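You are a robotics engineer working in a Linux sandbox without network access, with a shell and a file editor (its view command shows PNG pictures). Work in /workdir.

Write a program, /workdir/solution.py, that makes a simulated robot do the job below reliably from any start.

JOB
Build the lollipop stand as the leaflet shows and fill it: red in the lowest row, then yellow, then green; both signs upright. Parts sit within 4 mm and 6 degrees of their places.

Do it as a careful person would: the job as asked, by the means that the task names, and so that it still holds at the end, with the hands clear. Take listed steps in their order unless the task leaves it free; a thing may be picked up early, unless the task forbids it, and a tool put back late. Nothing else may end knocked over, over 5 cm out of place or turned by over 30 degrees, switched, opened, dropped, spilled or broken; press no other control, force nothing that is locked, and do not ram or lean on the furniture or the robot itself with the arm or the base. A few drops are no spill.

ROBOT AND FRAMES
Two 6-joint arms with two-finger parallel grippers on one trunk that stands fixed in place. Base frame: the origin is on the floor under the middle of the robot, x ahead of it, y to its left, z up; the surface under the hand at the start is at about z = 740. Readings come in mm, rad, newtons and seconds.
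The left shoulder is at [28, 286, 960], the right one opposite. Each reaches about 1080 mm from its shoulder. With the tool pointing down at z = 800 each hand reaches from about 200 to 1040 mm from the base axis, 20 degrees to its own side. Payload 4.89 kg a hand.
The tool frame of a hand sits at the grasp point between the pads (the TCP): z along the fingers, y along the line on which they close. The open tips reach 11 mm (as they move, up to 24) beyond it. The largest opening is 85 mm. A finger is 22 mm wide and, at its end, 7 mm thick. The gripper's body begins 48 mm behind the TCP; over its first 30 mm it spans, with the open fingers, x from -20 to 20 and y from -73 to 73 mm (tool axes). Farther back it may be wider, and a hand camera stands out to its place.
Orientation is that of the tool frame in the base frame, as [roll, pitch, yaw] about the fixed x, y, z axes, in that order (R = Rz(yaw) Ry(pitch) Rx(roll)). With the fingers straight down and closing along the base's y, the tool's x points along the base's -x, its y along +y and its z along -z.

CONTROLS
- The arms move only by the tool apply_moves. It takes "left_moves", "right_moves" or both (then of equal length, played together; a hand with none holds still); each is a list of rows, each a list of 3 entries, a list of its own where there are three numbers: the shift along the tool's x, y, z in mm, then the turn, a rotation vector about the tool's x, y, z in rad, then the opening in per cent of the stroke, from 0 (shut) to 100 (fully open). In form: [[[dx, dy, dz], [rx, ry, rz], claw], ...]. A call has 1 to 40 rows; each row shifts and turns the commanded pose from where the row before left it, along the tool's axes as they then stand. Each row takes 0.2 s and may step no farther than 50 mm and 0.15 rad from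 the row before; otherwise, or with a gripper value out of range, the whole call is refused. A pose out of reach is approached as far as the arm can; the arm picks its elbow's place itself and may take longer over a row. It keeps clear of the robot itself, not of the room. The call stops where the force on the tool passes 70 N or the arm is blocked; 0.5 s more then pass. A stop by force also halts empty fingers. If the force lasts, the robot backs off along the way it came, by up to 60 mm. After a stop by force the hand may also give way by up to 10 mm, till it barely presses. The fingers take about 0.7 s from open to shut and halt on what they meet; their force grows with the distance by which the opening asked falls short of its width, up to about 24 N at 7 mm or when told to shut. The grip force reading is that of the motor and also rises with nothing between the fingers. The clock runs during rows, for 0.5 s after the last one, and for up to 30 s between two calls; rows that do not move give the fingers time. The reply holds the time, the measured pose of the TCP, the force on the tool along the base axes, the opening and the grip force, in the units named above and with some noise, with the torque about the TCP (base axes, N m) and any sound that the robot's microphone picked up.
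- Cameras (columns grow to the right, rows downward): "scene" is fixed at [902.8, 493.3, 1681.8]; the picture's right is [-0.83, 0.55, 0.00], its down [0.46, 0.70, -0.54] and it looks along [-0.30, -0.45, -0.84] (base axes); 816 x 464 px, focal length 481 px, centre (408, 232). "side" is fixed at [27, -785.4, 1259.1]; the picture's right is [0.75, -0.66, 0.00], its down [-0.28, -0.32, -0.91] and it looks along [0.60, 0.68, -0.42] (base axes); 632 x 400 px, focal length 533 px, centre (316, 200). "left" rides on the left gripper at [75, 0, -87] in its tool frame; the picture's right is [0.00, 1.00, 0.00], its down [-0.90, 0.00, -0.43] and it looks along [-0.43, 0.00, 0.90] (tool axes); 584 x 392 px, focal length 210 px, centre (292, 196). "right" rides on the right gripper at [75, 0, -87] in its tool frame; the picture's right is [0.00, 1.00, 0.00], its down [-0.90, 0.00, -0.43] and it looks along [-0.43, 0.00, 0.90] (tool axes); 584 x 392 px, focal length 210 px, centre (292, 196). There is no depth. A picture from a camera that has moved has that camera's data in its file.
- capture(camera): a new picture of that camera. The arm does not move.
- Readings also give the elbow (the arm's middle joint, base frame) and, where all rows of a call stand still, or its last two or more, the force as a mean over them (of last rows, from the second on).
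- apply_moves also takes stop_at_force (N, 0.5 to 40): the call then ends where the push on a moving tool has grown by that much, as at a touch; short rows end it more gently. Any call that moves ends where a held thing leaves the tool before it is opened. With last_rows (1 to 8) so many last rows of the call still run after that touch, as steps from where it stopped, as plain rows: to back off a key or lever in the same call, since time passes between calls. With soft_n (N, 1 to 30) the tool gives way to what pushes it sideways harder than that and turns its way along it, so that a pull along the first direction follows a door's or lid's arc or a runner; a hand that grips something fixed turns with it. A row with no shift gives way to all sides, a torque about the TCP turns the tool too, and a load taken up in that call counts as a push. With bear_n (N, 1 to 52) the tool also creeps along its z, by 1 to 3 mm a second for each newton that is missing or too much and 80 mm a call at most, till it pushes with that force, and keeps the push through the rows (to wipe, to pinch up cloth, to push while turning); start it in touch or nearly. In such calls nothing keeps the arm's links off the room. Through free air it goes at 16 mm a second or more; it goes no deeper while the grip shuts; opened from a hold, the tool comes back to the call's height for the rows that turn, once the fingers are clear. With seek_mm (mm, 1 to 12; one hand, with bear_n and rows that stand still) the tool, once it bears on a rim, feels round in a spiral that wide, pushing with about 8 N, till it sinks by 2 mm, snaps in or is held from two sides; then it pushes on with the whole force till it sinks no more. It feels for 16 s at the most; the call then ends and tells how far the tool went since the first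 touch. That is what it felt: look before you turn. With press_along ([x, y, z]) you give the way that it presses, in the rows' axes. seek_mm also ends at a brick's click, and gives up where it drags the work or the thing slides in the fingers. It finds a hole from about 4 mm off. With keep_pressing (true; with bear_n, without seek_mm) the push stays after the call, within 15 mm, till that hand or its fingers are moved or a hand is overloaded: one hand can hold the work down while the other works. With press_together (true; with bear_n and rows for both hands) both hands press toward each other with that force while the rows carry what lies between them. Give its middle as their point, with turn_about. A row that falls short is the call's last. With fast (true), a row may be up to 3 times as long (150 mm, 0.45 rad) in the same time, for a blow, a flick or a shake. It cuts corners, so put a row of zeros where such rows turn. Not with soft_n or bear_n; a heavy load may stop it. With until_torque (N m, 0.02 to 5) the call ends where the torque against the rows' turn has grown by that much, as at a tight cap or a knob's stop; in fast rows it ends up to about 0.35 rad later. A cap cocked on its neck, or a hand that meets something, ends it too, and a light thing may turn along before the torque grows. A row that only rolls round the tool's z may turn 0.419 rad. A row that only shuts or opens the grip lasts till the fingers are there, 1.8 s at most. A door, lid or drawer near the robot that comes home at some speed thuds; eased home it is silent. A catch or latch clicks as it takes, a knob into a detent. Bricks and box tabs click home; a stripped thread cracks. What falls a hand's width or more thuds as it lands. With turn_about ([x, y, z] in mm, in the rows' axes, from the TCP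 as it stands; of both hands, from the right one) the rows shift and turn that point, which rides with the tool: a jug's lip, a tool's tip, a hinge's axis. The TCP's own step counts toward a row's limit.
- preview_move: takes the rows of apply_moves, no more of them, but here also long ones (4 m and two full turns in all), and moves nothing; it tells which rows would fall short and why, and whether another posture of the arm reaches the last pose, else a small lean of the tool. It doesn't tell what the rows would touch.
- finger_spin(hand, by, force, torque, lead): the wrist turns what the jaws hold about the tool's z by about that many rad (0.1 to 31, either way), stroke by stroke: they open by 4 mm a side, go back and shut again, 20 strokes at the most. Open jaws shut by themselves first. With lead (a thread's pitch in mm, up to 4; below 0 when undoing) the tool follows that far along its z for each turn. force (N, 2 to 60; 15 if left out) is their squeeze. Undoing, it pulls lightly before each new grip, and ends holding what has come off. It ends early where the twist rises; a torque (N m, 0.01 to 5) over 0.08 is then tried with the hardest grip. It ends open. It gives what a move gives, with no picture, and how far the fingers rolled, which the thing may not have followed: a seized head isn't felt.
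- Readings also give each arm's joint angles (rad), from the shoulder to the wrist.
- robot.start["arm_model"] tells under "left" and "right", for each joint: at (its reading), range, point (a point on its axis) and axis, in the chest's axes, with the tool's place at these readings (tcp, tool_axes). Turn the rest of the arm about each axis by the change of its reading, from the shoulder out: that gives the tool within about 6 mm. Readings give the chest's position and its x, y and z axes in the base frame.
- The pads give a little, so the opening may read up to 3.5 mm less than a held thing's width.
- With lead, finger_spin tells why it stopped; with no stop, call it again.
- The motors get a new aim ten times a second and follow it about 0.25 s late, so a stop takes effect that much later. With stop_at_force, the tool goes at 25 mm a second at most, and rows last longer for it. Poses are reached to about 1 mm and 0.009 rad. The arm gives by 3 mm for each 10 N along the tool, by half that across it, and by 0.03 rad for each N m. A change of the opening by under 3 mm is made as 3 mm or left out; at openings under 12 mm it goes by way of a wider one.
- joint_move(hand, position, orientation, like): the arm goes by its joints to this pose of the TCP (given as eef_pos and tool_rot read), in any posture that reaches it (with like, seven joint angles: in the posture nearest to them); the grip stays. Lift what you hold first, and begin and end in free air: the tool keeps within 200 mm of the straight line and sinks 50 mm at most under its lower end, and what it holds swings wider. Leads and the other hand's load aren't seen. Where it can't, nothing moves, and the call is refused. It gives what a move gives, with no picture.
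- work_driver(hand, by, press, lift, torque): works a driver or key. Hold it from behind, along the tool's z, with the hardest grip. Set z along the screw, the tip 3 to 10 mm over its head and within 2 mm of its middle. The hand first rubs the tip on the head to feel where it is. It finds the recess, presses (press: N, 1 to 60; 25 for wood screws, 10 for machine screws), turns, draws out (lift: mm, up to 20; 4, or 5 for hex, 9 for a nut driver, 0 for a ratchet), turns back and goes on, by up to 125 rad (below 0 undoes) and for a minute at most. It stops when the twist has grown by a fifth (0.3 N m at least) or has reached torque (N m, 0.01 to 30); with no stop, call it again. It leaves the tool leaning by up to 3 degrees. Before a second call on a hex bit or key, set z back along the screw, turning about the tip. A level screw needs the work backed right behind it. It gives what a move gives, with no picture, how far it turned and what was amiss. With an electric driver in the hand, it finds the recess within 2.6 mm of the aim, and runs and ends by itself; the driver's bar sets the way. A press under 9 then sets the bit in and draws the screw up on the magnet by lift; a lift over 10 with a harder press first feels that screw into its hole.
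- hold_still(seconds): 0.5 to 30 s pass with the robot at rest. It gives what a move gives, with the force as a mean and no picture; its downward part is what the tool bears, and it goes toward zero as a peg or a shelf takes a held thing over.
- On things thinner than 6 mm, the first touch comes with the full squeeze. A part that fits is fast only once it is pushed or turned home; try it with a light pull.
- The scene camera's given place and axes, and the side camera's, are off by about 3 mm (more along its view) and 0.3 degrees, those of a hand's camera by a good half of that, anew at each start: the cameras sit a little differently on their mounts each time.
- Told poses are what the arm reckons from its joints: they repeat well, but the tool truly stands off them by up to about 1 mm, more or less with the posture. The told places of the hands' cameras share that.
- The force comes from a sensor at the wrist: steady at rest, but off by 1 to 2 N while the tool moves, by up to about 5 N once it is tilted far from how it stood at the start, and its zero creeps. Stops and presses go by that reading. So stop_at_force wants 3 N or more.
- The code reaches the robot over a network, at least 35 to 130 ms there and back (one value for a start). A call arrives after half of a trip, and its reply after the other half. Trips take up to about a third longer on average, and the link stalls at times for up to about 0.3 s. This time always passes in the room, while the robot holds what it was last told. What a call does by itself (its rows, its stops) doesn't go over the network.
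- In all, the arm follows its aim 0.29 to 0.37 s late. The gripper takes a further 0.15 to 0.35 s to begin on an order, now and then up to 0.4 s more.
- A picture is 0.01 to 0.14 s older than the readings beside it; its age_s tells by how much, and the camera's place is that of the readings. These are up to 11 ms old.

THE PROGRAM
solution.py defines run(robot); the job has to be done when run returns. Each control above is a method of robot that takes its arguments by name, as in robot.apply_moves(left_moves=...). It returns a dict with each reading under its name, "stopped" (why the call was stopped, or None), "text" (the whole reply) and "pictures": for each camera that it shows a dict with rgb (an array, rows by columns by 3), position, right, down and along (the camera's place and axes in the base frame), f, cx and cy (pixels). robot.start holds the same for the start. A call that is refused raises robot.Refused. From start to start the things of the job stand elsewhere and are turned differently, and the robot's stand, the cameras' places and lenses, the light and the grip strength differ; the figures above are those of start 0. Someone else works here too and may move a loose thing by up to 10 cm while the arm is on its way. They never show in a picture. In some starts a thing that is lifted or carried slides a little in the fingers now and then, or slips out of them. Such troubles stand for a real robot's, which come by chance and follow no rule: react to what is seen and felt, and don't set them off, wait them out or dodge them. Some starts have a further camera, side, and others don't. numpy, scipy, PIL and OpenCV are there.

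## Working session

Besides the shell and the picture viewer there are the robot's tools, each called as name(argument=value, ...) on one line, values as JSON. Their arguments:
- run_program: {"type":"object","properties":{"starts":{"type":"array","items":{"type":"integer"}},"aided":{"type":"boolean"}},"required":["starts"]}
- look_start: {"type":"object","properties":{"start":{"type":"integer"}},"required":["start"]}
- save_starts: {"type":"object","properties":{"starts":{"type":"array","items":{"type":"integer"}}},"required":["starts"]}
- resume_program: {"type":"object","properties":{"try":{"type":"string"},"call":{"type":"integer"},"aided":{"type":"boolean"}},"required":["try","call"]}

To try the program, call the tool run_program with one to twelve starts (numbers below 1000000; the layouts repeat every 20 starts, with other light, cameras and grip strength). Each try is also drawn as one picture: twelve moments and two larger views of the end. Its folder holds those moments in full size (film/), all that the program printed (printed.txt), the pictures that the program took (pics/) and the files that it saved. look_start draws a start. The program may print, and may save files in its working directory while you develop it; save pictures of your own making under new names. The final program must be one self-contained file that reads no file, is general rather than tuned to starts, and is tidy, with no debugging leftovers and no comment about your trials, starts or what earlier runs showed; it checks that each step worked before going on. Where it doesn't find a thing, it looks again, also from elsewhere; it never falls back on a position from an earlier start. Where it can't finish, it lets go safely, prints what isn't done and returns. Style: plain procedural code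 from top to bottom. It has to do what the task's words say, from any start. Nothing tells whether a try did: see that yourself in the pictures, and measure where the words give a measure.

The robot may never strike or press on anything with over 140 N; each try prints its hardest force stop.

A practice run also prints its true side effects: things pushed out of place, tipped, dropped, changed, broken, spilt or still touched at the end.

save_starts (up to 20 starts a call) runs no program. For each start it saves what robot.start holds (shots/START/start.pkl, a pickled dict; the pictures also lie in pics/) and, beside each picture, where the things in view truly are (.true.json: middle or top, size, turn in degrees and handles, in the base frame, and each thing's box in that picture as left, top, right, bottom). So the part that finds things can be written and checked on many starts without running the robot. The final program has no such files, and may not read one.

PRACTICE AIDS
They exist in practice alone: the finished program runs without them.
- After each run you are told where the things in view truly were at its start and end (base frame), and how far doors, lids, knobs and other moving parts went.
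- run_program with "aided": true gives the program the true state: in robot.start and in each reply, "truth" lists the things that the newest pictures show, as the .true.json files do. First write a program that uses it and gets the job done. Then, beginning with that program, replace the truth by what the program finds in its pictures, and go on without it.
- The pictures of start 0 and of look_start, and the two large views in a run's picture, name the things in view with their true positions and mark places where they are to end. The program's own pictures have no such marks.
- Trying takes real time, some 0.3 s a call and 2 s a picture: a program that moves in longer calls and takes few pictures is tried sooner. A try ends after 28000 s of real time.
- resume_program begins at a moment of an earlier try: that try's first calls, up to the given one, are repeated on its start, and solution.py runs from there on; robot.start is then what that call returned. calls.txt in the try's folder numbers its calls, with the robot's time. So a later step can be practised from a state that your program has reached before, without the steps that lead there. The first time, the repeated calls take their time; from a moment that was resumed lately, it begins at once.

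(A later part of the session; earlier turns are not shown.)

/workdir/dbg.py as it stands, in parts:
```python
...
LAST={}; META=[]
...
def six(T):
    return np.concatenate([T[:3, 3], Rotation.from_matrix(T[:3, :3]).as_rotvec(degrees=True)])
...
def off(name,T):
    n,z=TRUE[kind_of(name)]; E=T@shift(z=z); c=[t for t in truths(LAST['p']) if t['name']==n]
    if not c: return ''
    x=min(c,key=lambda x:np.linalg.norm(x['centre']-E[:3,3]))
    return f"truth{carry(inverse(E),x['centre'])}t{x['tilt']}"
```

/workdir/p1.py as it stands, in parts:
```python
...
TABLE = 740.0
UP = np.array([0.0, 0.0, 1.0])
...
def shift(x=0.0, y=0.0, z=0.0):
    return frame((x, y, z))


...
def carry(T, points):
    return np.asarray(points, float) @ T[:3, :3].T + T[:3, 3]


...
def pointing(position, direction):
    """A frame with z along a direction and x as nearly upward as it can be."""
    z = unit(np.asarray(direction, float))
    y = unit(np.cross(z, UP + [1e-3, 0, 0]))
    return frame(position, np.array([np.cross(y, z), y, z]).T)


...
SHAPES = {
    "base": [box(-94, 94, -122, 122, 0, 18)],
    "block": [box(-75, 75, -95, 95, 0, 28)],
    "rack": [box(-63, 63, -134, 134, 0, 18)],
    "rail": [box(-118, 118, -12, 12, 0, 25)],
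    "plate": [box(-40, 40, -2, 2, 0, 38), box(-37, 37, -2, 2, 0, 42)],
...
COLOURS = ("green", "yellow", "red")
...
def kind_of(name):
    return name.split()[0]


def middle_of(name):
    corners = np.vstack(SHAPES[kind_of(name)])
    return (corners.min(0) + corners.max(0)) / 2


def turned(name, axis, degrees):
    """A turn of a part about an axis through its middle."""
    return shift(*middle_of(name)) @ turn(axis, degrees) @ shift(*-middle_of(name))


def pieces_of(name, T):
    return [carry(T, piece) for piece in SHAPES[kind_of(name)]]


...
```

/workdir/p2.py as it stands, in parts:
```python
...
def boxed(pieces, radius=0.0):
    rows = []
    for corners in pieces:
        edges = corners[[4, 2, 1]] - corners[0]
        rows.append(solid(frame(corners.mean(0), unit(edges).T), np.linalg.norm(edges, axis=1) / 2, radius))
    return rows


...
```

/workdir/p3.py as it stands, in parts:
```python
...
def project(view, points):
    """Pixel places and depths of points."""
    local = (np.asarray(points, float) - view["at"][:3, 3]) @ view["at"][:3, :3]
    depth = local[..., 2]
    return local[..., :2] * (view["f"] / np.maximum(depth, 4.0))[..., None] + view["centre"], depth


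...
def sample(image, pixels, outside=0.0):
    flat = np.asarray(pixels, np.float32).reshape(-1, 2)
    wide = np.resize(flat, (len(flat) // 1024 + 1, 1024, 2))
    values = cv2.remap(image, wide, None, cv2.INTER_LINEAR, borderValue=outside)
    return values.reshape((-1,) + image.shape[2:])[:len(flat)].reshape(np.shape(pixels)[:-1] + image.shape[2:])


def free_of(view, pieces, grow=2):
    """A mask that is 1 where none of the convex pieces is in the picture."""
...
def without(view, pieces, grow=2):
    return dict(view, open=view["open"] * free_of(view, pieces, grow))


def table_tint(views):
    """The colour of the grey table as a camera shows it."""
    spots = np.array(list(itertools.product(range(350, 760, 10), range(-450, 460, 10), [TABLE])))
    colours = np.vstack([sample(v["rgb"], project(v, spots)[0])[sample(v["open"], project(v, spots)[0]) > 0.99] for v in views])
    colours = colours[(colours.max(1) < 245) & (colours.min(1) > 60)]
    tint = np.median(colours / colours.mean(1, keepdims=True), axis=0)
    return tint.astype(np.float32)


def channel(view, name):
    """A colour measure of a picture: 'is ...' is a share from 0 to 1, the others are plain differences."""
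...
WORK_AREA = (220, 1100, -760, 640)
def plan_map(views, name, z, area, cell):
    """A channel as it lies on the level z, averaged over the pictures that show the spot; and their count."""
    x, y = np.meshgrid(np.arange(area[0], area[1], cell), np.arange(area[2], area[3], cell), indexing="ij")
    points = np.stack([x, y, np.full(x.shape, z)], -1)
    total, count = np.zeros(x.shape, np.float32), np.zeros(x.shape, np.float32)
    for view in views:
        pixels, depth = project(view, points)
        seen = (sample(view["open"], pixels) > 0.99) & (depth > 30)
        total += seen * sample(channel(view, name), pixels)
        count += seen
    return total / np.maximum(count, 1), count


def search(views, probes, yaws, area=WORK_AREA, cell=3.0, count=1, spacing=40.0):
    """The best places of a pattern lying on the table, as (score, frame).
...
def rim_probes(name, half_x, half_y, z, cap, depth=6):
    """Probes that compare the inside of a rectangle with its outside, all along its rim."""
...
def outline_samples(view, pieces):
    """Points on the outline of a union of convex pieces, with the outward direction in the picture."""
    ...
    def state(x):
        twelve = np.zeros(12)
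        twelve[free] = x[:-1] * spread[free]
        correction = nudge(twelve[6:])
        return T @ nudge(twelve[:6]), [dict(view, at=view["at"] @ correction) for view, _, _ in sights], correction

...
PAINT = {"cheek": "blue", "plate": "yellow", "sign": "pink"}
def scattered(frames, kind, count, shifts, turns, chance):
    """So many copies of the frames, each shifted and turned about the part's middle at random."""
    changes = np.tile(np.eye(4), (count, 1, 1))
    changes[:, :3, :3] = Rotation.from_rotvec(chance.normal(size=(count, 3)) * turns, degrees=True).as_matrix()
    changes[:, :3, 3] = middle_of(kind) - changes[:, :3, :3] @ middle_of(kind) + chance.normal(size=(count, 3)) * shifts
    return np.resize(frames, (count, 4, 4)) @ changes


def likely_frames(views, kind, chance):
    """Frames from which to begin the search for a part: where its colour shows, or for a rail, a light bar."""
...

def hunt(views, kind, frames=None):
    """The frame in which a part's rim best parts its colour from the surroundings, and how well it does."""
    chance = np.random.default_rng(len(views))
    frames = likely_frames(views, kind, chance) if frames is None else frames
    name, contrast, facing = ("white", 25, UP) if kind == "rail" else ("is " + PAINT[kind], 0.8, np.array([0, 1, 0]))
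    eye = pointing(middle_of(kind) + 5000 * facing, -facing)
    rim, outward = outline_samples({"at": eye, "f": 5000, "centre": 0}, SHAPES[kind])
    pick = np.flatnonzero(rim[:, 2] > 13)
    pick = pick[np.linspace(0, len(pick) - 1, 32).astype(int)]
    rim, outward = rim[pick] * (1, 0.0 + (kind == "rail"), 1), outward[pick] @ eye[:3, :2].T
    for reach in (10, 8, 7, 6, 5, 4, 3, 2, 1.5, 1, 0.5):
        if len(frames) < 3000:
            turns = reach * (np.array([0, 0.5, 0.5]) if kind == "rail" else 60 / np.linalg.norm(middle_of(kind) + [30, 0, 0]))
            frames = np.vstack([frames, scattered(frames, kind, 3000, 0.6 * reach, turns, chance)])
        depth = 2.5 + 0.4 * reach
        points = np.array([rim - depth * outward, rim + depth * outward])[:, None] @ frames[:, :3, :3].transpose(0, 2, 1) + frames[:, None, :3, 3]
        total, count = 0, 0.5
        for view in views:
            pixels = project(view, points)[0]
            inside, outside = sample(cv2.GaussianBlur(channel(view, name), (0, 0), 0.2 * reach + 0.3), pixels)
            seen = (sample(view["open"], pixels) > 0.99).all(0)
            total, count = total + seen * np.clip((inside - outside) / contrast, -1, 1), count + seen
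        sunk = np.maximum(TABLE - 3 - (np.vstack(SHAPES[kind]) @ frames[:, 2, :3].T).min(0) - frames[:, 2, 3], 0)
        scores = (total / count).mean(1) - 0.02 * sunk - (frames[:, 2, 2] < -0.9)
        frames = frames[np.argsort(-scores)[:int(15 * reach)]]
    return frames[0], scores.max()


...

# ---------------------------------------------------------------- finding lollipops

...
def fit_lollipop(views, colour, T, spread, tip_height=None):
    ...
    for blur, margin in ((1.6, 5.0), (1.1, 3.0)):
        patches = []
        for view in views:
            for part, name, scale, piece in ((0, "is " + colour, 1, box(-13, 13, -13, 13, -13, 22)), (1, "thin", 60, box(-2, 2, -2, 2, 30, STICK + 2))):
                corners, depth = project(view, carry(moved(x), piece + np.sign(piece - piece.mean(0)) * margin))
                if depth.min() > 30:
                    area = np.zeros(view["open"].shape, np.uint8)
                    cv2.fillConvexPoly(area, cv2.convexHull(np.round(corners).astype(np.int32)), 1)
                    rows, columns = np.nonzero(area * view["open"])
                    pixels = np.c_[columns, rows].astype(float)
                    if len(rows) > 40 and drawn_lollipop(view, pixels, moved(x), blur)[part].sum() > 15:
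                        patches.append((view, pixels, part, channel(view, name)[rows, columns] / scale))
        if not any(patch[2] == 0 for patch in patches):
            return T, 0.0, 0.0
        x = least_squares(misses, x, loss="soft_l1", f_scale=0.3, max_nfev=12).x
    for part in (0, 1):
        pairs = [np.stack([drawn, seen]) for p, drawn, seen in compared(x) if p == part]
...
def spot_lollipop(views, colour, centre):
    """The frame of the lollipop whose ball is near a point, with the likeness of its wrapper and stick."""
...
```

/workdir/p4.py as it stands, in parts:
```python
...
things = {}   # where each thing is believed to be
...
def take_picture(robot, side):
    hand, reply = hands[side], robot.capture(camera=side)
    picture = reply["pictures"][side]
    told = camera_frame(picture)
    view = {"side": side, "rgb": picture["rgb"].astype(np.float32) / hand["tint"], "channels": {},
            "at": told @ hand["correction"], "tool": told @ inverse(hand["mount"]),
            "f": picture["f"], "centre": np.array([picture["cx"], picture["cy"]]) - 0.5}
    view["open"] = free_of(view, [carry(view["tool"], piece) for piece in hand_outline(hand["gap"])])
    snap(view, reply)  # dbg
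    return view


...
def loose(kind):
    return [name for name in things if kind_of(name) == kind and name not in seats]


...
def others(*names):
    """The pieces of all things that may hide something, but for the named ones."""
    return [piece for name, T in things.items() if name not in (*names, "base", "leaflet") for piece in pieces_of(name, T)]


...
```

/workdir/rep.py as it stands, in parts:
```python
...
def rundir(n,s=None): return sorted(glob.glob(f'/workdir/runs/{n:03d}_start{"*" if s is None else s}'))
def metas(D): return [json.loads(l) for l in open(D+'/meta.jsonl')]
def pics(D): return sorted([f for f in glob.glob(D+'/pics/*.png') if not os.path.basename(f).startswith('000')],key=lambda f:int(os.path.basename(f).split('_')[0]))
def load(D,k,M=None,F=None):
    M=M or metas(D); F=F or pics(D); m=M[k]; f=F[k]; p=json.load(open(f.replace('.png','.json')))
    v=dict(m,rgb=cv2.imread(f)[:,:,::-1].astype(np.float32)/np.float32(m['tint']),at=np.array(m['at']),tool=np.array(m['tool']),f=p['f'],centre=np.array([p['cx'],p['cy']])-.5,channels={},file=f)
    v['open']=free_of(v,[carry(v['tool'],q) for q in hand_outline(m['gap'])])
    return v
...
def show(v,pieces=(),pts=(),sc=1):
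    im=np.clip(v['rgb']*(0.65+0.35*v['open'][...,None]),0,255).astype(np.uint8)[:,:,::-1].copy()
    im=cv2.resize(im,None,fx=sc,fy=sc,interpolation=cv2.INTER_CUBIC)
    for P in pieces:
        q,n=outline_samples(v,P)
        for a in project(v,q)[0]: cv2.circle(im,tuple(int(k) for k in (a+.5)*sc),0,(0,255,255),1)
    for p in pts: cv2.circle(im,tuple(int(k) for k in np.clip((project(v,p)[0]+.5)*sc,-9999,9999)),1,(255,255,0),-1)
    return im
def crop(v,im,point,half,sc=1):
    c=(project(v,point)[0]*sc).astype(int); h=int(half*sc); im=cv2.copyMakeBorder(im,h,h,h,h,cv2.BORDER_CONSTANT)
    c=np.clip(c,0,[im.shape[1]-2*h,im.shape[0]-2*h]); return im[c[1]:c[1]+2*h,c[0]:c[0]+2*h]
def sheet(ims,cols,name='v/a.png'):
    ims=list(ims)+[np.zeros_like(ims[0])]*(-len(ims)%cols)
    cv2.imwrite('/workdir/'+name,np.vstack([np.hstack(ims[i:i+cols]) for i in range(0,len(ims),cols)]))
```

View /workdir/v/a.png

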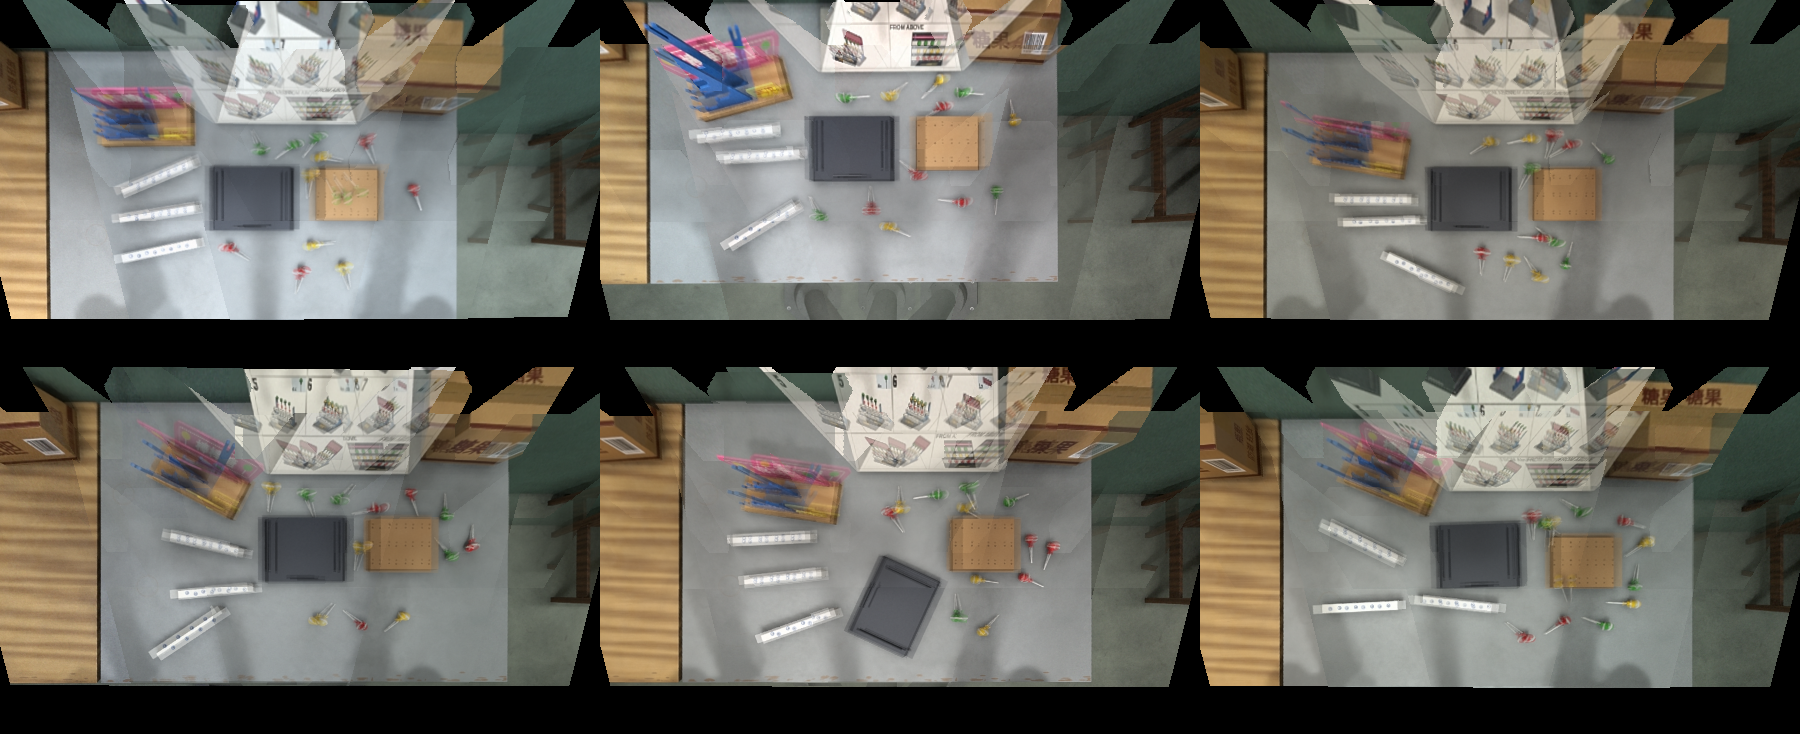

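```bash
cd /workdir && cat > t8.py <<'E'
exec(open('rep.py').read())
ims=[]
for s,col,c,pick in ((1,'red',(772.8,-293.9,752.5),-2),(5,'red',(761.6,-311.6,752.5),-3),(8,'yellow',(730,-247,753),None)):
    D=rundir(23,s)[0]; M=metas(D); F=pics(D)
    ks=[k for k,m in enumerate(M) if m['who']=='survey<find_again'][::6]
    k0=ks[pick] if pick else [k for k in ks if any('green lollipop 3' in n for n in M[k]['seats'])][0]
    V=[load(D,k,M,F) for k in range(k0,k0+9)]
    for v in V:
        ims.append(crop(v,show(v,sc=4),np.array(c),24,4))
sheet(ims,9)
E
python t8.py
```

```text
(no output)
```

View /workdir/v/a.png

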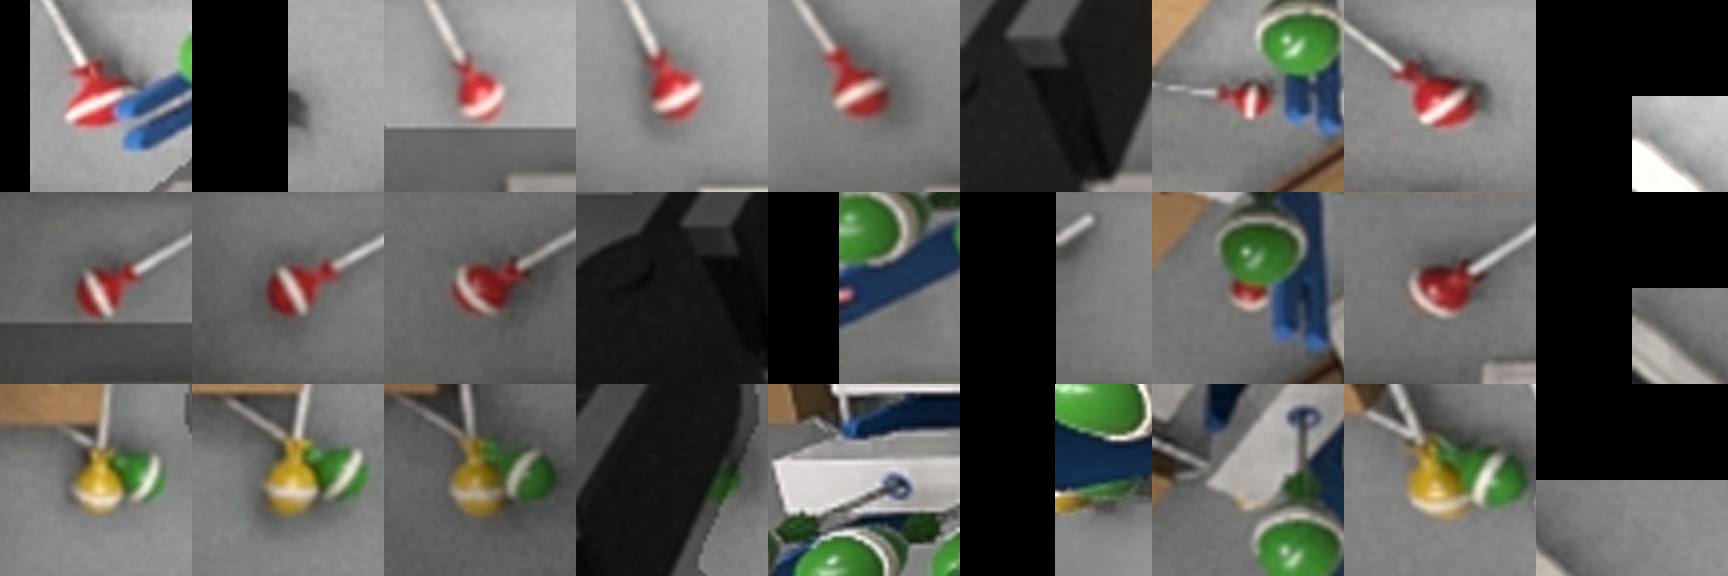

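```bash
cd /workdir && mkdir -p old && cp p?.py old/ && python - <<'E'
import re
s=open('p3.py').read()
def rep(a,b,cnt=1):
    global s
    assert s.count(a)>=1,a
    if cnt==1: assert s.count(a)==1,a
    s=s.replace(a,b)
rep('''def table_tint(views):''','''def behind(view, pieces):
    """A picture together with the depth at which some boxes block each pixel's sight."""
    depths = view["depths"].copy()
    for piece, body in zip(pieces, boxed(pieces)):
        rows, columns = np.nonzero(free_of(view, [piece], 1) == 0)
        axes = body[3:12].reshape(3, 3)
        rays = np.c_[(np.c_[columns, rows] - view["centre"]) / view["f"], np.ones(len(rows))] @ view["at"][:3, :3].T @ axes
        entries = ((body[:3] - view["at"][:3, 3]) @ axes - np.sign(rays) * body[12:15]) / (rays + 1e-12)
        depths[rows, columns] = np.minimum(depths[rows, columns], entries.max(1))
    return dict(view, depths=depths)


def sighted(view, points):
    """The pixel places of points, and whether the picture shows them."""
    pixels, depth = project(view, points)
    return pixels, (sample(view["open"], pixels) > 0.99) & (depth > 30) & (depth < sample(view["depths"], pixels) + 15)


def shown(views, name, points):
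    """A channel's mean at each point over the pictures that show it, and their count."""
    total, count = np.zeros((2,) + np.shape(points)[:-1], np.float32)
    for view in views:
        pixels, seen = sighted(view, points)
        total += seen * sample(channel(view, name), pixels)
        count += seen
    return total / np.maximum(count, 1), count


def table_tint(views):''')
rep('''    colours = np.vstack([sample(v["rgb"], project(v, spots)[0])[sample(v["open"], project(v, spots)[0]) > 0.99] for v in views])
''','''    colours = np.vstack([sample(view["rgb"], project(view, spots)[0])[sighted(view, spots)[1]] for view in views])
''')
rep('''    """A channel as it lies on the level z, averaged over the pictures that show the spot; and their count."""
    x, y = np.meshgrid(np.arange(area[0], area[1], cell), np.arange(area[2], area[3], cell), indexing="ij")
    points = np.stack([x, y, np.full(x.shape, z)], -1)
    total, count = np.zeros(x.shape, np.float32), np.zeros(x.shape, np.float32)
    for view in views:
        pixels, depth = project(view, points)
        seen = (sample(view["open"], pixels) > 0.99) & (depth > 30)
        total += seen * sample(channel(view, name), pixels)
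        count += seen
    return total / np.maximum(count, 1), count
''','''    """A channel as it lies on the level z, and the count of the pictures that show each spot."""
    x, y = np.meshgrid(np.arange(area[0], area[1], cell), np.arange(area[2], area[3], cell), indexing="ij")
    return shown(views, name, np.stack([x, y, np.full(x.shape, z)], -1))
''')
a=s.index('def hunt('); b=s.index('# ---------------------------------------------------------------- finding lollipops')
s=s[:a]+'''def rim_scores(views, kind, frames, blur):
    """For each frame, how well a part's rim parts its colour from the surroundings there."""
    name, contrast, facing = ("white", 25, UP) if kind == "rail" else ("is " + PAINT[kind], 0.8, np.array([0, 1, 0]))
    eye = pointing(middle_of(kind) + 5000 * facing, -facing)
    rim, outward = outline_samples({"at": eye, "f": 5000, "centre": 0}, SHAPES[kind])
    pick = np.linspace(0, len(rim) - 1, 36).astype(int)
    rim, outward = rim[pick] * (1, kind == "rail", 1), (2.5 + 0.4 * blur) * outward[pick] @ eye[:3, :2].T
    points = np.array([rim - outward, rim + outward])[:, None] @ frames[:, :3, :3].transpose(0, 2, 1) + frames[:, None, :3, 3]
    total, count = 0, 0.5
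    for view in views:
        pixels, seen = sighted(view, points)
        inside, outside = sample(cv2.GaussianBlur(channel(view, name), (0, 0), 0.2 * blur + 0.3), pixels)
        total, count = total + seen.all(0) * np.clip((inside - outside) / contrast, -1, 1), count + seen.all(0)
    sunk = np.maximum(TABLE - 3 - (np.vstack(SHAPES[kind]) @ frames[:, 2, :3].T).min(0) - frames[:, 2, 3], 0)
    return (total / count).mean(1) - 0.02 * sunk


def hunt(views, kind, guesses):
    """The best frame of a part, from guesses and from a search of the whole table; and its score."""
    chance, found = np.random.default_rng(len(views)), []
    for frames in (np.array(guesses), likely_frames(views, kind, chance)):
        for blur in (10, 8, 7, 6, 5, 4, 3, 2, 1.5, 1, 0.5):
            if len(frames) < 3000:
                turns = blur * (np.array([0, 0.5, 0.5]) if kind == "rail" else 60 / np.linalg.norm(middle_of(kind) + [30, 0, 0]))
                frames = np.vstack([frames, scattered(frames, kind, 2500, 0.6 * blur, turns, chance)])
            scores = rim_scores(views, kind, frames, blur)
            frames = frames[np.argsort(-scores)[:int(15 * blur)]]
        found.append((frames[0], scores.max()))
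    return max(found, key=lambda entry: entry[1])


def print_upward(views, kind, T):
    """A sign's frame, turned if need be so that its print lies in the upper part."""
    half, _, height = np.max(SHAPES[kind], (0, 1))
    low = [(x * half, 0, z * height) for x in np.linspace(-0.6, 0.6, 30) for z in (0.18, 0.24, 0.3)]
    frames = sorted((T, T @ turned(kind, "y", 180)), key=lambda T: -T[2, 2])
    if frames[0][2, 2] > 0.9:
        return frames[0]
    return max(frames, key=lambda T: np.average(*shown(views, "is " + PAINT[kind], carry(T, low))[:1]))


'''+s[b:]
rep('''np.average(*shown(views, "is " + PAINT[kind], carry(T, low))[:1]))''','''shown(views, "is " + PAINT[kind], carry(T, low))[0].mean())''')
rep('''        pixels, depth = project(view, points)
        seen = (sample(view["open"], pixels) > 0.99) & (depth > 30)
        white =''','''        pixels, seen = sighted(view, points)
        white =''')
rep('''rows, columns = np.nonzero(area * view["open"])''','''rows, columns = np.nonzero(area * view["open"] * (view["depths"] > depth.mean() - 15))''')
open('p3.py','w').write(s)
s=open('p4.py').read()
rep('''"f": picture["f"], "centre": np.array([picture["cx"], picture["cy"]]) - 0.5}''','''"f": picture["f"], "centre": np.array([picture["cx"], picture["cy"]]) - 0.5,
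            "depths": np.full(picture["rgb"].shape[:2], 5000, np.float32)}''')
open('p4.py','w').write(s)
s=open('rep.py').read()
rep("    return v\n","    v['depths']=np.full(v['open'].shape,5000,np.float32)\n    return v\n")
open('rep.py','w').write(s)
E
cat > t8.py <<'E'
exec(open('rep.py').read())
for s,col,c,pick in ((1,'red',(772.8,-293.9,752.5),-2),(5,'red',(761.6,-311.6,752.5),-3),(8,'yellow',(730,-247,753),None),(8,'green',(726,-224,753),None)):
    D=rundir(23,s)[0]; M=metas(D); F=pics(D)
    ks=[k for k,m in enumerate(M) if m['who']=='survey<find_again'][::6]
    k0=ks[pick] if pick else [k for k in ks if any('green lollipop 3' in n for n in M[k]['seats'])][0]
    V=[load(D,k,M,F) for k in range(k0,k0+9)]
    state(V[0]); t=time.time()
    W=[behind(v,others(*[n for c_ in COLOURS for n in loose(c_)])) for v in V]
    print(time.time()-t)
    for X in (V,W):
        T,w,st=spot_lollipop(X,col,np.array(c)); print(s,T[:3,3],T[:3,2].round(2).tolist(),w,st)
    if s==8:
        X=[without(v,[p for n in things if kind_of(n) in COLOURS and kind_of(n)!=col for p in pieces_of(n,things[n])[:1]],0) for v in W]
        T,w,st=spot_lollipop(X,col,np.array(c)); print(s,T[:3,3],T[:3,2].round(2).tolist(),w,st)
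D=rundir(23,4)[0]; M=metas(D); F=pics(D)
for k0,n in ((30,9),(39,8),(53,9)):
    V=[load(D,k,M,F) for k in range(k0,k0+n)]
    state(load(D,29,M,F)); LAST['p']={'truth':V[-1]['truth']}
    W=[without(behind(v,others('cheek 2')),pieces_of('cheek 1',things['cheek 1'])+pieces_of('leaflet',things['leaflet'])) for v in V]
    for X in (W[:6],W):
        t=time.time(); T,sc=hunt(X,'cheek',[shift(0,0,400)@things['cheek 2']]); print(sc,six(T),off('cheek',T),time.time()-t)
        T,sc=hunt(X,'cheek',[things['cheek 2']]); print(sc,six(T),off('cheek',T))
E
python t8.py
```

```text
0.38497376441955566
1 [ 772.8 -293.9  752.5] [-0.88, -0.45, -0.12] 0.7450542102872849 0.7219934616503736
1 [ 772.6 -293.6  752.5] [-0.88, -0.46, -0.12] 0.7669284222226291 0.7226167748721036
0.3860471248626709
5 [ 761.6 -311.6  752.5] [-0.47, 0.87, -0.14] 0.7468923211806795 0.509751915410649
5 [ 761.7 -311.4  752.5] [-0.49, 0.87, -0.09] 0.8941504752784478 0.846220826713801
0.3198990821838379
8 [ 731.7 -246.7  754.7] [-1.0, 0.04, -0.01] 0.6887361089429913 0.6621215916921018
8 [ 731.7 -246.5  754.5] [-1.0, 0.03, -0.02] 0.8626224858011525 0.8656253730811017
8 [ 731.7 -246.5  754.5] [-1.0, 0.03, -0.02] 0.8626224858011525 0.8656253730811017
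0.29592323303222656
8 [ 726.3 -224.1  752.5] [-0.5, -0.86, -0.14] 0.48220512127098486 0.28053498624327294
8 [ 725.9 -224.1  752.5] [-0.5, -0.86, -0.13] 0.8960753896850995 0.4675496630232869
8 [ 725.9 -224.1  752.5] [-0.5, -0.86, -0.13] 0.8960753896850995 0.4675496630232869
0.3652074983274505 [898.2 399.6 783.8  50.6  75.8  60.8] truth[-13.8  38.  -55.2]t0 1.8957290649414062
0.6220270003985476 [920.3 406.2 754.9  -0.4  -4.5 106.4] truth[-3.3 -2.  -8.8]t0
0.41045488374560996 [909.4 400.  763.4   0.   -1.  112.5] truth[ -3.5 -10.5 -17.5]t0 2.538942575454712
0.5247191033403288 [921.7 402.7 748.1  -1.3  -1.5 105.5] truth[-2.3 -0.  -2.1]t0
0.36708407792504183 [876.7 369.5 794.9  25.6  92.2 117.7] truth[-23.   15.5 -20.1]t4 1.7715392112731934
0.5463227874694312 [917.9 402.2 758.9   3.9   7.3 104. ] truth[ -3.4   1.5 -12.6]t4
0.5286456959377941 [920.7 406.5 747.8   3.3   1.1 105.4] truth[-3.1  0.5 -1.6]t4 2.3202147483825684
0.5286456959377941 [920.7 406.5 747.8   3.3   1.1 105.4] truth[-3.1  0.5 -1.6]t4
0.3889795844430207 [911.1 404.  765.5  46.1  63.5  81.1] truth[-10.9  51.9 -47.6]t4 1.800405740737915
0.561682110334988 [921.  406.9 755.3   2.2  -1.6 106.6] truth[-3.  -2.4 -9.1]t4
0.5140235363182405 [921.5 403.2 748.    1.4   1.3 105.8] truth[-1.7 -0.8 -1.9]t4 2.412065029144287
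0.5144750832767409 [921.4 403.2 748.1   1.3   1.3 105.6] truth[-1.9 -1.  -2.1]t4
```

```bash
cd /workdir && ls old && python -m py_compile p3.py p4.py && echo ok
sed -n '/^PAINT/,/finding lollipops/p' p3.py
```

```text
p1.py
p2.py
p3.py
p4.py
p5.py
ok
PAINT = {"cheek": "blue", "plate": "yellow", "sign": "pink"}


def scattered(frames, kind, count, shifts, turns, chance):
    """So many copies of the frames, each shifted and turned about the part's middle at random."""
    changes = np.tile(np.eye(4), (count, 1, 1))
    changes[:, :3, :3] = Rotation.from_rotvec(chance.normal(size=(count, 3)) * turns, degrees=True).as_matrix()
    changes[:, :3, 3] = middle_of(kind) - changes[:, :3, :3] @ middle_of(kind) + chance.normal(size=(count, 3)) * shifts
    return np.resize(frames, (count, 4, 4)) @ changes


def likely_frames(views, kind, chance):
    """Frames from which to begin the search for a part: where its colour shows, or for a rail, a light bar."""
    if kind == "rail":
        return np.array([shift(z=z - 25) @ T for z in (25, 37, 55, 80, 105)
                         for _, T in search(views, rim_probes("white", 118, 12, z, 25), range(0, 180, 3), cell=4, count=4)])
    levels = np.array([3, 20, 45, 75, 130, 180])
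    maps = [plan_map(views, "is " + PAINT[kind], TABLE + z, WORK_AREA, 4) for z in levels]
    weights = np.array([cv2.blur(share * (count > 1), (7, 7)) for share, count in maps], float) ** 6 + 1e-30
    k, i, j = np.unravel_index(chance.choice(weights.size, 12000, p=weights.ravel() / weights.sum()), weights.shape)
    attitudes = chance.uniform(-180, 180, (len(k), 3))
    attitudes[::3, :2], attitudes[1::3, 1] = 0, 0
    attitudes[1::3, 0] = np.copysign(90, attitudes[1::3, 0])
    frames = np.tile(np.eye(4), (len(k), 1, 1))
    frames[:, :3, :3] = Rotation.from_euler("xyz", attitudes, degrees=True).as_matrix()
    frames[:, :3, 3] = np.c_[WORK_AREA[0] + 4 * i, WORK_AREA[2] + 4 * j, TABLE + levels[k]] - frames[:, :3, :3] @ middle_of(kind)
    return frames


def rim_scores(views, kind, frames, blur):
    """For each frame, how well a part's rim parts its colour from the surroundings there."""
    name, contrast, facing = ("white", 25, UP) if kind == "rail" else ("is " + PAINT[kind], 0.8, np.array([0, 1, 0]))
    eye = pointing(middle_of(kind) + 5000 * facing, -facing)
    rim, outward = outline_samples({"at": eye, "f": 5000, "centre": 0}, SHAPES[kind])
    pick = np.linspace(0, len(rim) - 1, 36).astype(int)
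    rim, outward = rim[pick] * (1, kind == "rail", 1), (2.5 + 0.4 * blur) * outward[pick] @ eye[:3, :2].T
    points = np.array([rim - outward, rim + outward])[:, None] @ frames[:, :3, :3].transpose(0, 2, 1) + frames[:, None, :3, 3]
    total, count = 0, 0.5
    for view in views:
        pixels, seen = sighted(view, points)
        inside, outside = sample(cv2.GaussianBlur(channel(view, name), (0, 0), 0.2 * blur + 0.3), pixels)
        total, count = total + seen.all(0) * np.clip((inside - outside) / contrast, -1, 1), count + seen.all(0)
    sunk = np.maximum(TABLE - 3 - (np.vstack(SHAPES[kind]) @ frames[:, 2, :3].T).min(0) - frames[:, 2, 3], 0)
    return (total / count).mean(1) - 0.02 * sunk


def hunt(views, kind, guesses):
    """The best frame of a part, from guesses and from a search of the whole table; and its score."""
    chance, found = np.random.default_rng(len(views)), []
    for frames in (np.array(guesses), likely_frames(views, kind, chance)):
        for blur in (10, 8, 7, 6, 5, 4, 3, 2, 1.5, 1, 0.5):
            if len(frames) < 3000:
                turns = blur * (np.array([0, 0.5, 0.5]) if kind == "rail" else 60 / np.linalg.norm(middle_of(kind) + [30, 0, 0]))
                frames = np.vstack([frames, scattered(frames, kind, 2500, 0.6 * blur, turns, chance)])
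            scores = rim_scores(views, kind, frames, blur)
            frames = frames[np.argsort(-scores)[:int(15 * blur)]]
        found.append((frames[0], scores.max()))
    return max(found, key=lambda entry: entry[1])


def print_upward(views, kind, T):
    """A sign's frame, turned if need be so that its print lies in the upper part."""
    half, _, height = np.max(SHAPES[kind], (0, 1))
    low = [(x * half, 0, z * height) for x in np.linspace(-0.6, 0.6, 30) for z in (0.18, 0.24, 0.3)]
    frames = sorted((T, T @ turned(kind, "y", 180)), key=lambda T: -T[2, 2])
    if frames[0][2, 2] > 0.9:
        return frames[0]
    return max(frames, key=lambda T: shown(views, "is " + PAINT[kind], carry(T, low))[0].mean())


# ---------------------------------------------------------------- finding lollipops
```

```bash
cd /workdir && python - <<'E'
s=open('p3.py').read()
a=s.index('def scattered('); b=s.index('def print_upward')
s=s[:a]+'''def scattered(frames, kind, shifts, turns, chance):
    """The frames, each shifted and turned about the part's middle at random."""
    changes, sizes = np.tile(np.eye(4), (len(frames), 1, 1)), chance.normal(size=(2, len(frames), 3)) * (chance.random((2, len(frames), 3)) < 0.6)
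    changes[:, :3, :3] = Rotation.from_rotvec(sizes[0] * turns, degrees=True).as_matrix()
    changes[:, :3, 3] = middle_of(kind) - changes[:, :3, :3] @ middle_of(kind) + sizes[1] * shifts
    return frames @ changes


def lowest(kind, frames):
    return (np.vstack(SHAPES[kind]) @ frames[:, 2, :3].T).min(0) + frames[:, 2, 3]


def likely_frames(views, kind, chance, count=40000):
    """Frames from which to begin the search for a part: where its colour shows, or for a rail, a light bar."""
    if kind == "rail":
        return np.array([shift(z=z - 25) @ T for z in (25, 37, 55, 80, 105)
                         for _, T in search(views, rim_probes("white", 118, 12, z, 25), range(0, 180, 3), cell=4, count=4)])
    levels = np.array([3, 12, 22, 32, 45, 60, 80, 100, 130, 160, 200])
    maps = [plan_map(views, "is " + PAINT[kind], TABLE + z, WORK_AREA, 4) for z in levels]
    weights = np.array([cv2.blur(share * seen / (seen + 0.7), (3, 3)) for share, seen in maps], float) ** 8 + 1e-30
    k, i, j = np.unravel_index(chance.choice(weights.size, count, p=weights.ravel() / weights.sum()), weights.shape)
    attitudes = chance.uniform(-180, 180, (count, 3))
    attitudes[::3, :2], attitudes[1::3, 1] = 0, 0
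    attitudes[1::3, 0] = np.copysign(90, attitudes[1::3, 0])
    frames = np.tile(np.eye(4), (count, 1, 1))
    frames[:, :3, :3] = Rotation.from_euler("xyz", attitudes, degrees=True).as_matrix()
    within = middle_of(kind) + chance.uniform(-0.45, 0.45, (count, 3, 1))[..., 0] * np.ptp(np.vstack(SHAPES[kind]), axis=0)
    frames[:, :3, 3] = np.c_[WORK_AREA[0] + 4 * i, WORK_AREA[2] + 4 * j, TABLE + levels[k]] - (frames[:, :3, :3] @ within[..., None])[..., 0]
    frames[:, 2, 3] += np.where(lowest(kind, frames) < TABLE + 28, TABLE + chance.choice([0, 0, 6, 18], count) - lowest(kind, frames), 0)
    return frames


def rim_scores(views, kind, frames, blur):
    """For each frame, how well a part's rim parts its colour from the surroundings there."""
    name, contrast, facing = ("white", 25, UP) if kind == "rail" else ("is " + PAINT[kind], 0.8, np.array([0, 1, 0]))
    eye = pointing(middle_of(kind) + 5000 * facing, -facing)
    rim, outward = outline_samples({"at": eye, "f": 5000, "centre": 0}, SHAPES[kind])
    pick = np.linspace(0, len(rim) - 1, 36).astype(int)
    rim, outward = rim[pick] * (1, kind == "rail", 1), (2.5 + 0.4 * blur) * outward[pick] @ eye[:3, :2].T
    points = np.array([rim - outward, rim + outward])[:, None] @ frames[:, :3, :3].transpose(0, 2, 1) + frames[:, None, :3, 3]
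    total, count = 0, 0.5
    for view in views:
        pixels, seen = sighted(view, points)
        inside, outside = sample(cv2.GaussianBlur(channel(view, name), (0, 0), 0.2 * blur + 0.3), pixels)
        total, count = total + seen.all(0) * np.clip((inside - outside) / contrast, -1, 1), count + seen.all(0)
    return (total / count).mean(1) - 0.02 * np.maximum(TABLE - 3 - lowest(kind, frames), 0)


def hunt(views, kind, guesses):
    """The best frame of a part and its score, by random climbs from guesses and from all over the table."""
    chance = np.random.default_rng(len(views))
    frames = np.vstack([np.reshape(guesses, (-1, 4, 4)), likely_frames(views, kind, chance)])
    scores = np.concatenate([rim_scores(views, kind, some, 14) for some in np.array_split(frames, 10)])
    scores[:len(guesses)] += 1
    turns = np.array([0, 0.5, 0.5]) if kind == "rail" else 60 / np.linalg.norm(middle_of(kind) + [30, 0, 0])
    for blur in (14, 13, 12, 11, 10, 9, 8, 7, 6, 5, 4, 3, 2, 1.5, 1, 0.5):
        kept = frames[np.argsort(-scores)[:int(blur ** 2) + 3]]
        frames = np.vstack([kept, scattered(np.tile(kept, (3000 // len(kept), 1, 1)), kind, 0.7 * blur, turns * blur, chance)])
        scores = rim_scores(views, kind, frames, blur).reshape(-1, len(kept))
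        frames, scores = frames.reshape(-1, len(kept), 4, 4)[scores.argmax(0), np.arange(len(kept))], scores.max(0)
    return frames[scores.argmax()], scores.max()


'''+s[b:]
s=s.replace("chance.uniform(-0.45, 0.45, (count, 3, 1))[..., 0]","chance.uniform(-0.45, 0.45, (count, 3))")
open('p3.py','w').write(s)
E
cat > t9.py <<'E'
exec(open('rep.py').read())
from multiprocessing import Pool
def LOG(*a): pass
def case(c):
    n,s,name,ks,st=c
    D=rundir(n,s)[0]; M=metas(D); F=pics(D)
    if ks is None or isinstance(ks,int):
        k0=[k for k,m in enumerate(M) if m['who'].startswith('survey<') and not m['who'].endswith('learn_table')][::6][ks or 0]
        ks=list(range(k0,k0+6)); st=k0
    V=[load(D,k,M,F) for k in ks]
    state(load(D,st,M,F)); LAST['p']={'truth':[t for v in V for t in v['truth']]}
    if ks[0]==0:
        m=M[st]
        for v in V:
            t=[x for x in M[6:15] if x['side']==v['side']][0]['tint']; v['rgb']=v['rgb']/np.float32(t)
    kind=kind_of(name)
    alike=[o for o in things if o!=name and (kind_of(o) in (kind,'leaflet') or kind=='plate' and kind_of(o)=='yellow')]
    W=[without(behind(v,others(name)),[p for o in alike for p in pieces_of(o,things[o])]) for v in V]
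    t=time.time(); T,sc=hunt(W,kind,[])
    return f"{c[:3]} {sc:.2f} {six(T)} {off(kind,T)} {time.time()-t:.1f}s"
cases=[(23,4,'cheek 2',0,0),(23,4,'cheek 2',1,0),(23,4,'cheek 2',2,0),(23,4,'cheek 2',list(range(30,39)),29),(22,4,'plate',0,0),(22,4,'plate',1,0),(23,7,'plate',0,0),(23,7,'plate',1,0),(23,7,'plate',2,0)]
cases+=[(23,s,n,list(range(6)),15) for s in (1,5,6) for n in ('sign','plate','cheek 1')]
cases+=[(23,1,'cheek 1',0,0),(23,1,'plate',0,0),(23,8,'cheek 2',1,0)]
with Pool(6) as p:
    for r in p.map(case,cases): print(r)
E
nproc; OMP_NUM_THREADS=1 python t9.py
```

```text
2
(23, 4, 'cheek 2') 0.62 [920.6 406.8 754.5  -0.1  -4.5 106.5] truth[-3.6 -1.4 -8.3]t0 11.1s
(23, 4, 'cheek 2') 0.55 [917.8 402.  759.3   4.    7.8 103.8] truth[ -3.4   1.7 -13.1]t4 11.9s
(23, 4, 'cheek 2') 0.57 [921.2 407.2 754.9   2.2  -2.3 106.6] truth[-2.8 -2.7 -8.7]t4 10.7s
(23, 4, 'cheek 2') 0.52 [921.7 402.5 748.2  -1.5  -1.7 105.5] truth[-2.2 -0.3 -2.2]t0 16.6s
(22, 4, 'plate') 0.48 [ 679.1   44.3  802.1  125.5 -121.2  -11. ] truth[ 0.9 -1.4  2.2]t0 11.5s
(22, 4, 'plate') 0.40 [681.   44.7 796.8  81.6 -79.7 -63.3] truth[  1.4 -16.1 -12.5]t0 11.6s
(23, 7, 'plate') 0.69 [505.6 -31.  763.1 -61.  -81.   79.9] truth[1.8 2.9 0.9]t90 12.2s
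(23, 7, 'plate') 0.86 [620.6  31.2 741.7   0.6 123.9 129.5] truth[ 0.9 -0.7  0.8]t90 12.0s
(23, 7, 'plate') 0.86 [548.1  43.6 743.5 -75.4 -58.1  61.5] truth[-0.4  1.8  0.5]t90 12.3s
(23, 1, 'sign') 0.44 [ 837.7  284.4  890.5   23.6 -123.3    1.4] truth[-110.    36.7  -23. ]t0 11.7s
(23, 1, 'plate') 0.43 [ 780.8  263.   793.4  124.6 -123.1   -7.8] truth[3.1 1.6 5.7]t0 11.4s
(23, 1, 'cheek 1') 0.38 [776.5 389.6 758.3  -0.3   2.3  90.4] truth[ -6.6   4.  -12.5]t0 10.9s
(23, 5, 'sign') 0.46 [797.4 305.  820.2  58.5 -69.4 -80.3] truth[  4.4 -28.2 -42.8]t0 13.7s
(23, 5, 'plate') 0.42 [690.2 233.2 781.9  78.9 -91.6 -66.1] truth[  0.6 -12.2 -11. ]t0 11.4s
(23, 5, 'cheek 1') 0.32 [663.4 286.1 810.2 -38.6 106.1  63.3] truth[-36.3   6.5  -4.3]t0 14.9s
(23, 6, 'sign') 0.42 [895.5 161.1 839.6 -93.9 -58.   41.9] truth[  7.3  43.8 -30.7]t0 14.6s
(23, 6, 'plate') 0.41 [780.8 130.3 784.1 -60.  -39.1  53.1] truth[  2.5  18.3 -21.7]t0 12.9s
(23, 6, 'cheek 1') 0.37 [833.7 246.  756.1   0.5  -1.8  63.1] truth[  3.1  -0.4 -10.1]t0 11.9s
(23, 1, 'cheek 1') 0.49 [ 611.6  -64.5  751.7   -1.    -0.2 -179.4] truth[ 2.4  0.7 -5.7]t0 8.6s
(23, 1, 'plate') 0.34 [525.3  34.4 787.2 -76.7 -76.4  64.3] truth[  0.6  18.8 -11.3]t0 7.6s
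(23, 8, 'cheek 2') 0.64 [ 638.6   58.6  752.7    1.3   -0.1 -178.5] truth[-1.4 -0.3 -6.7]t0 6.8s
```

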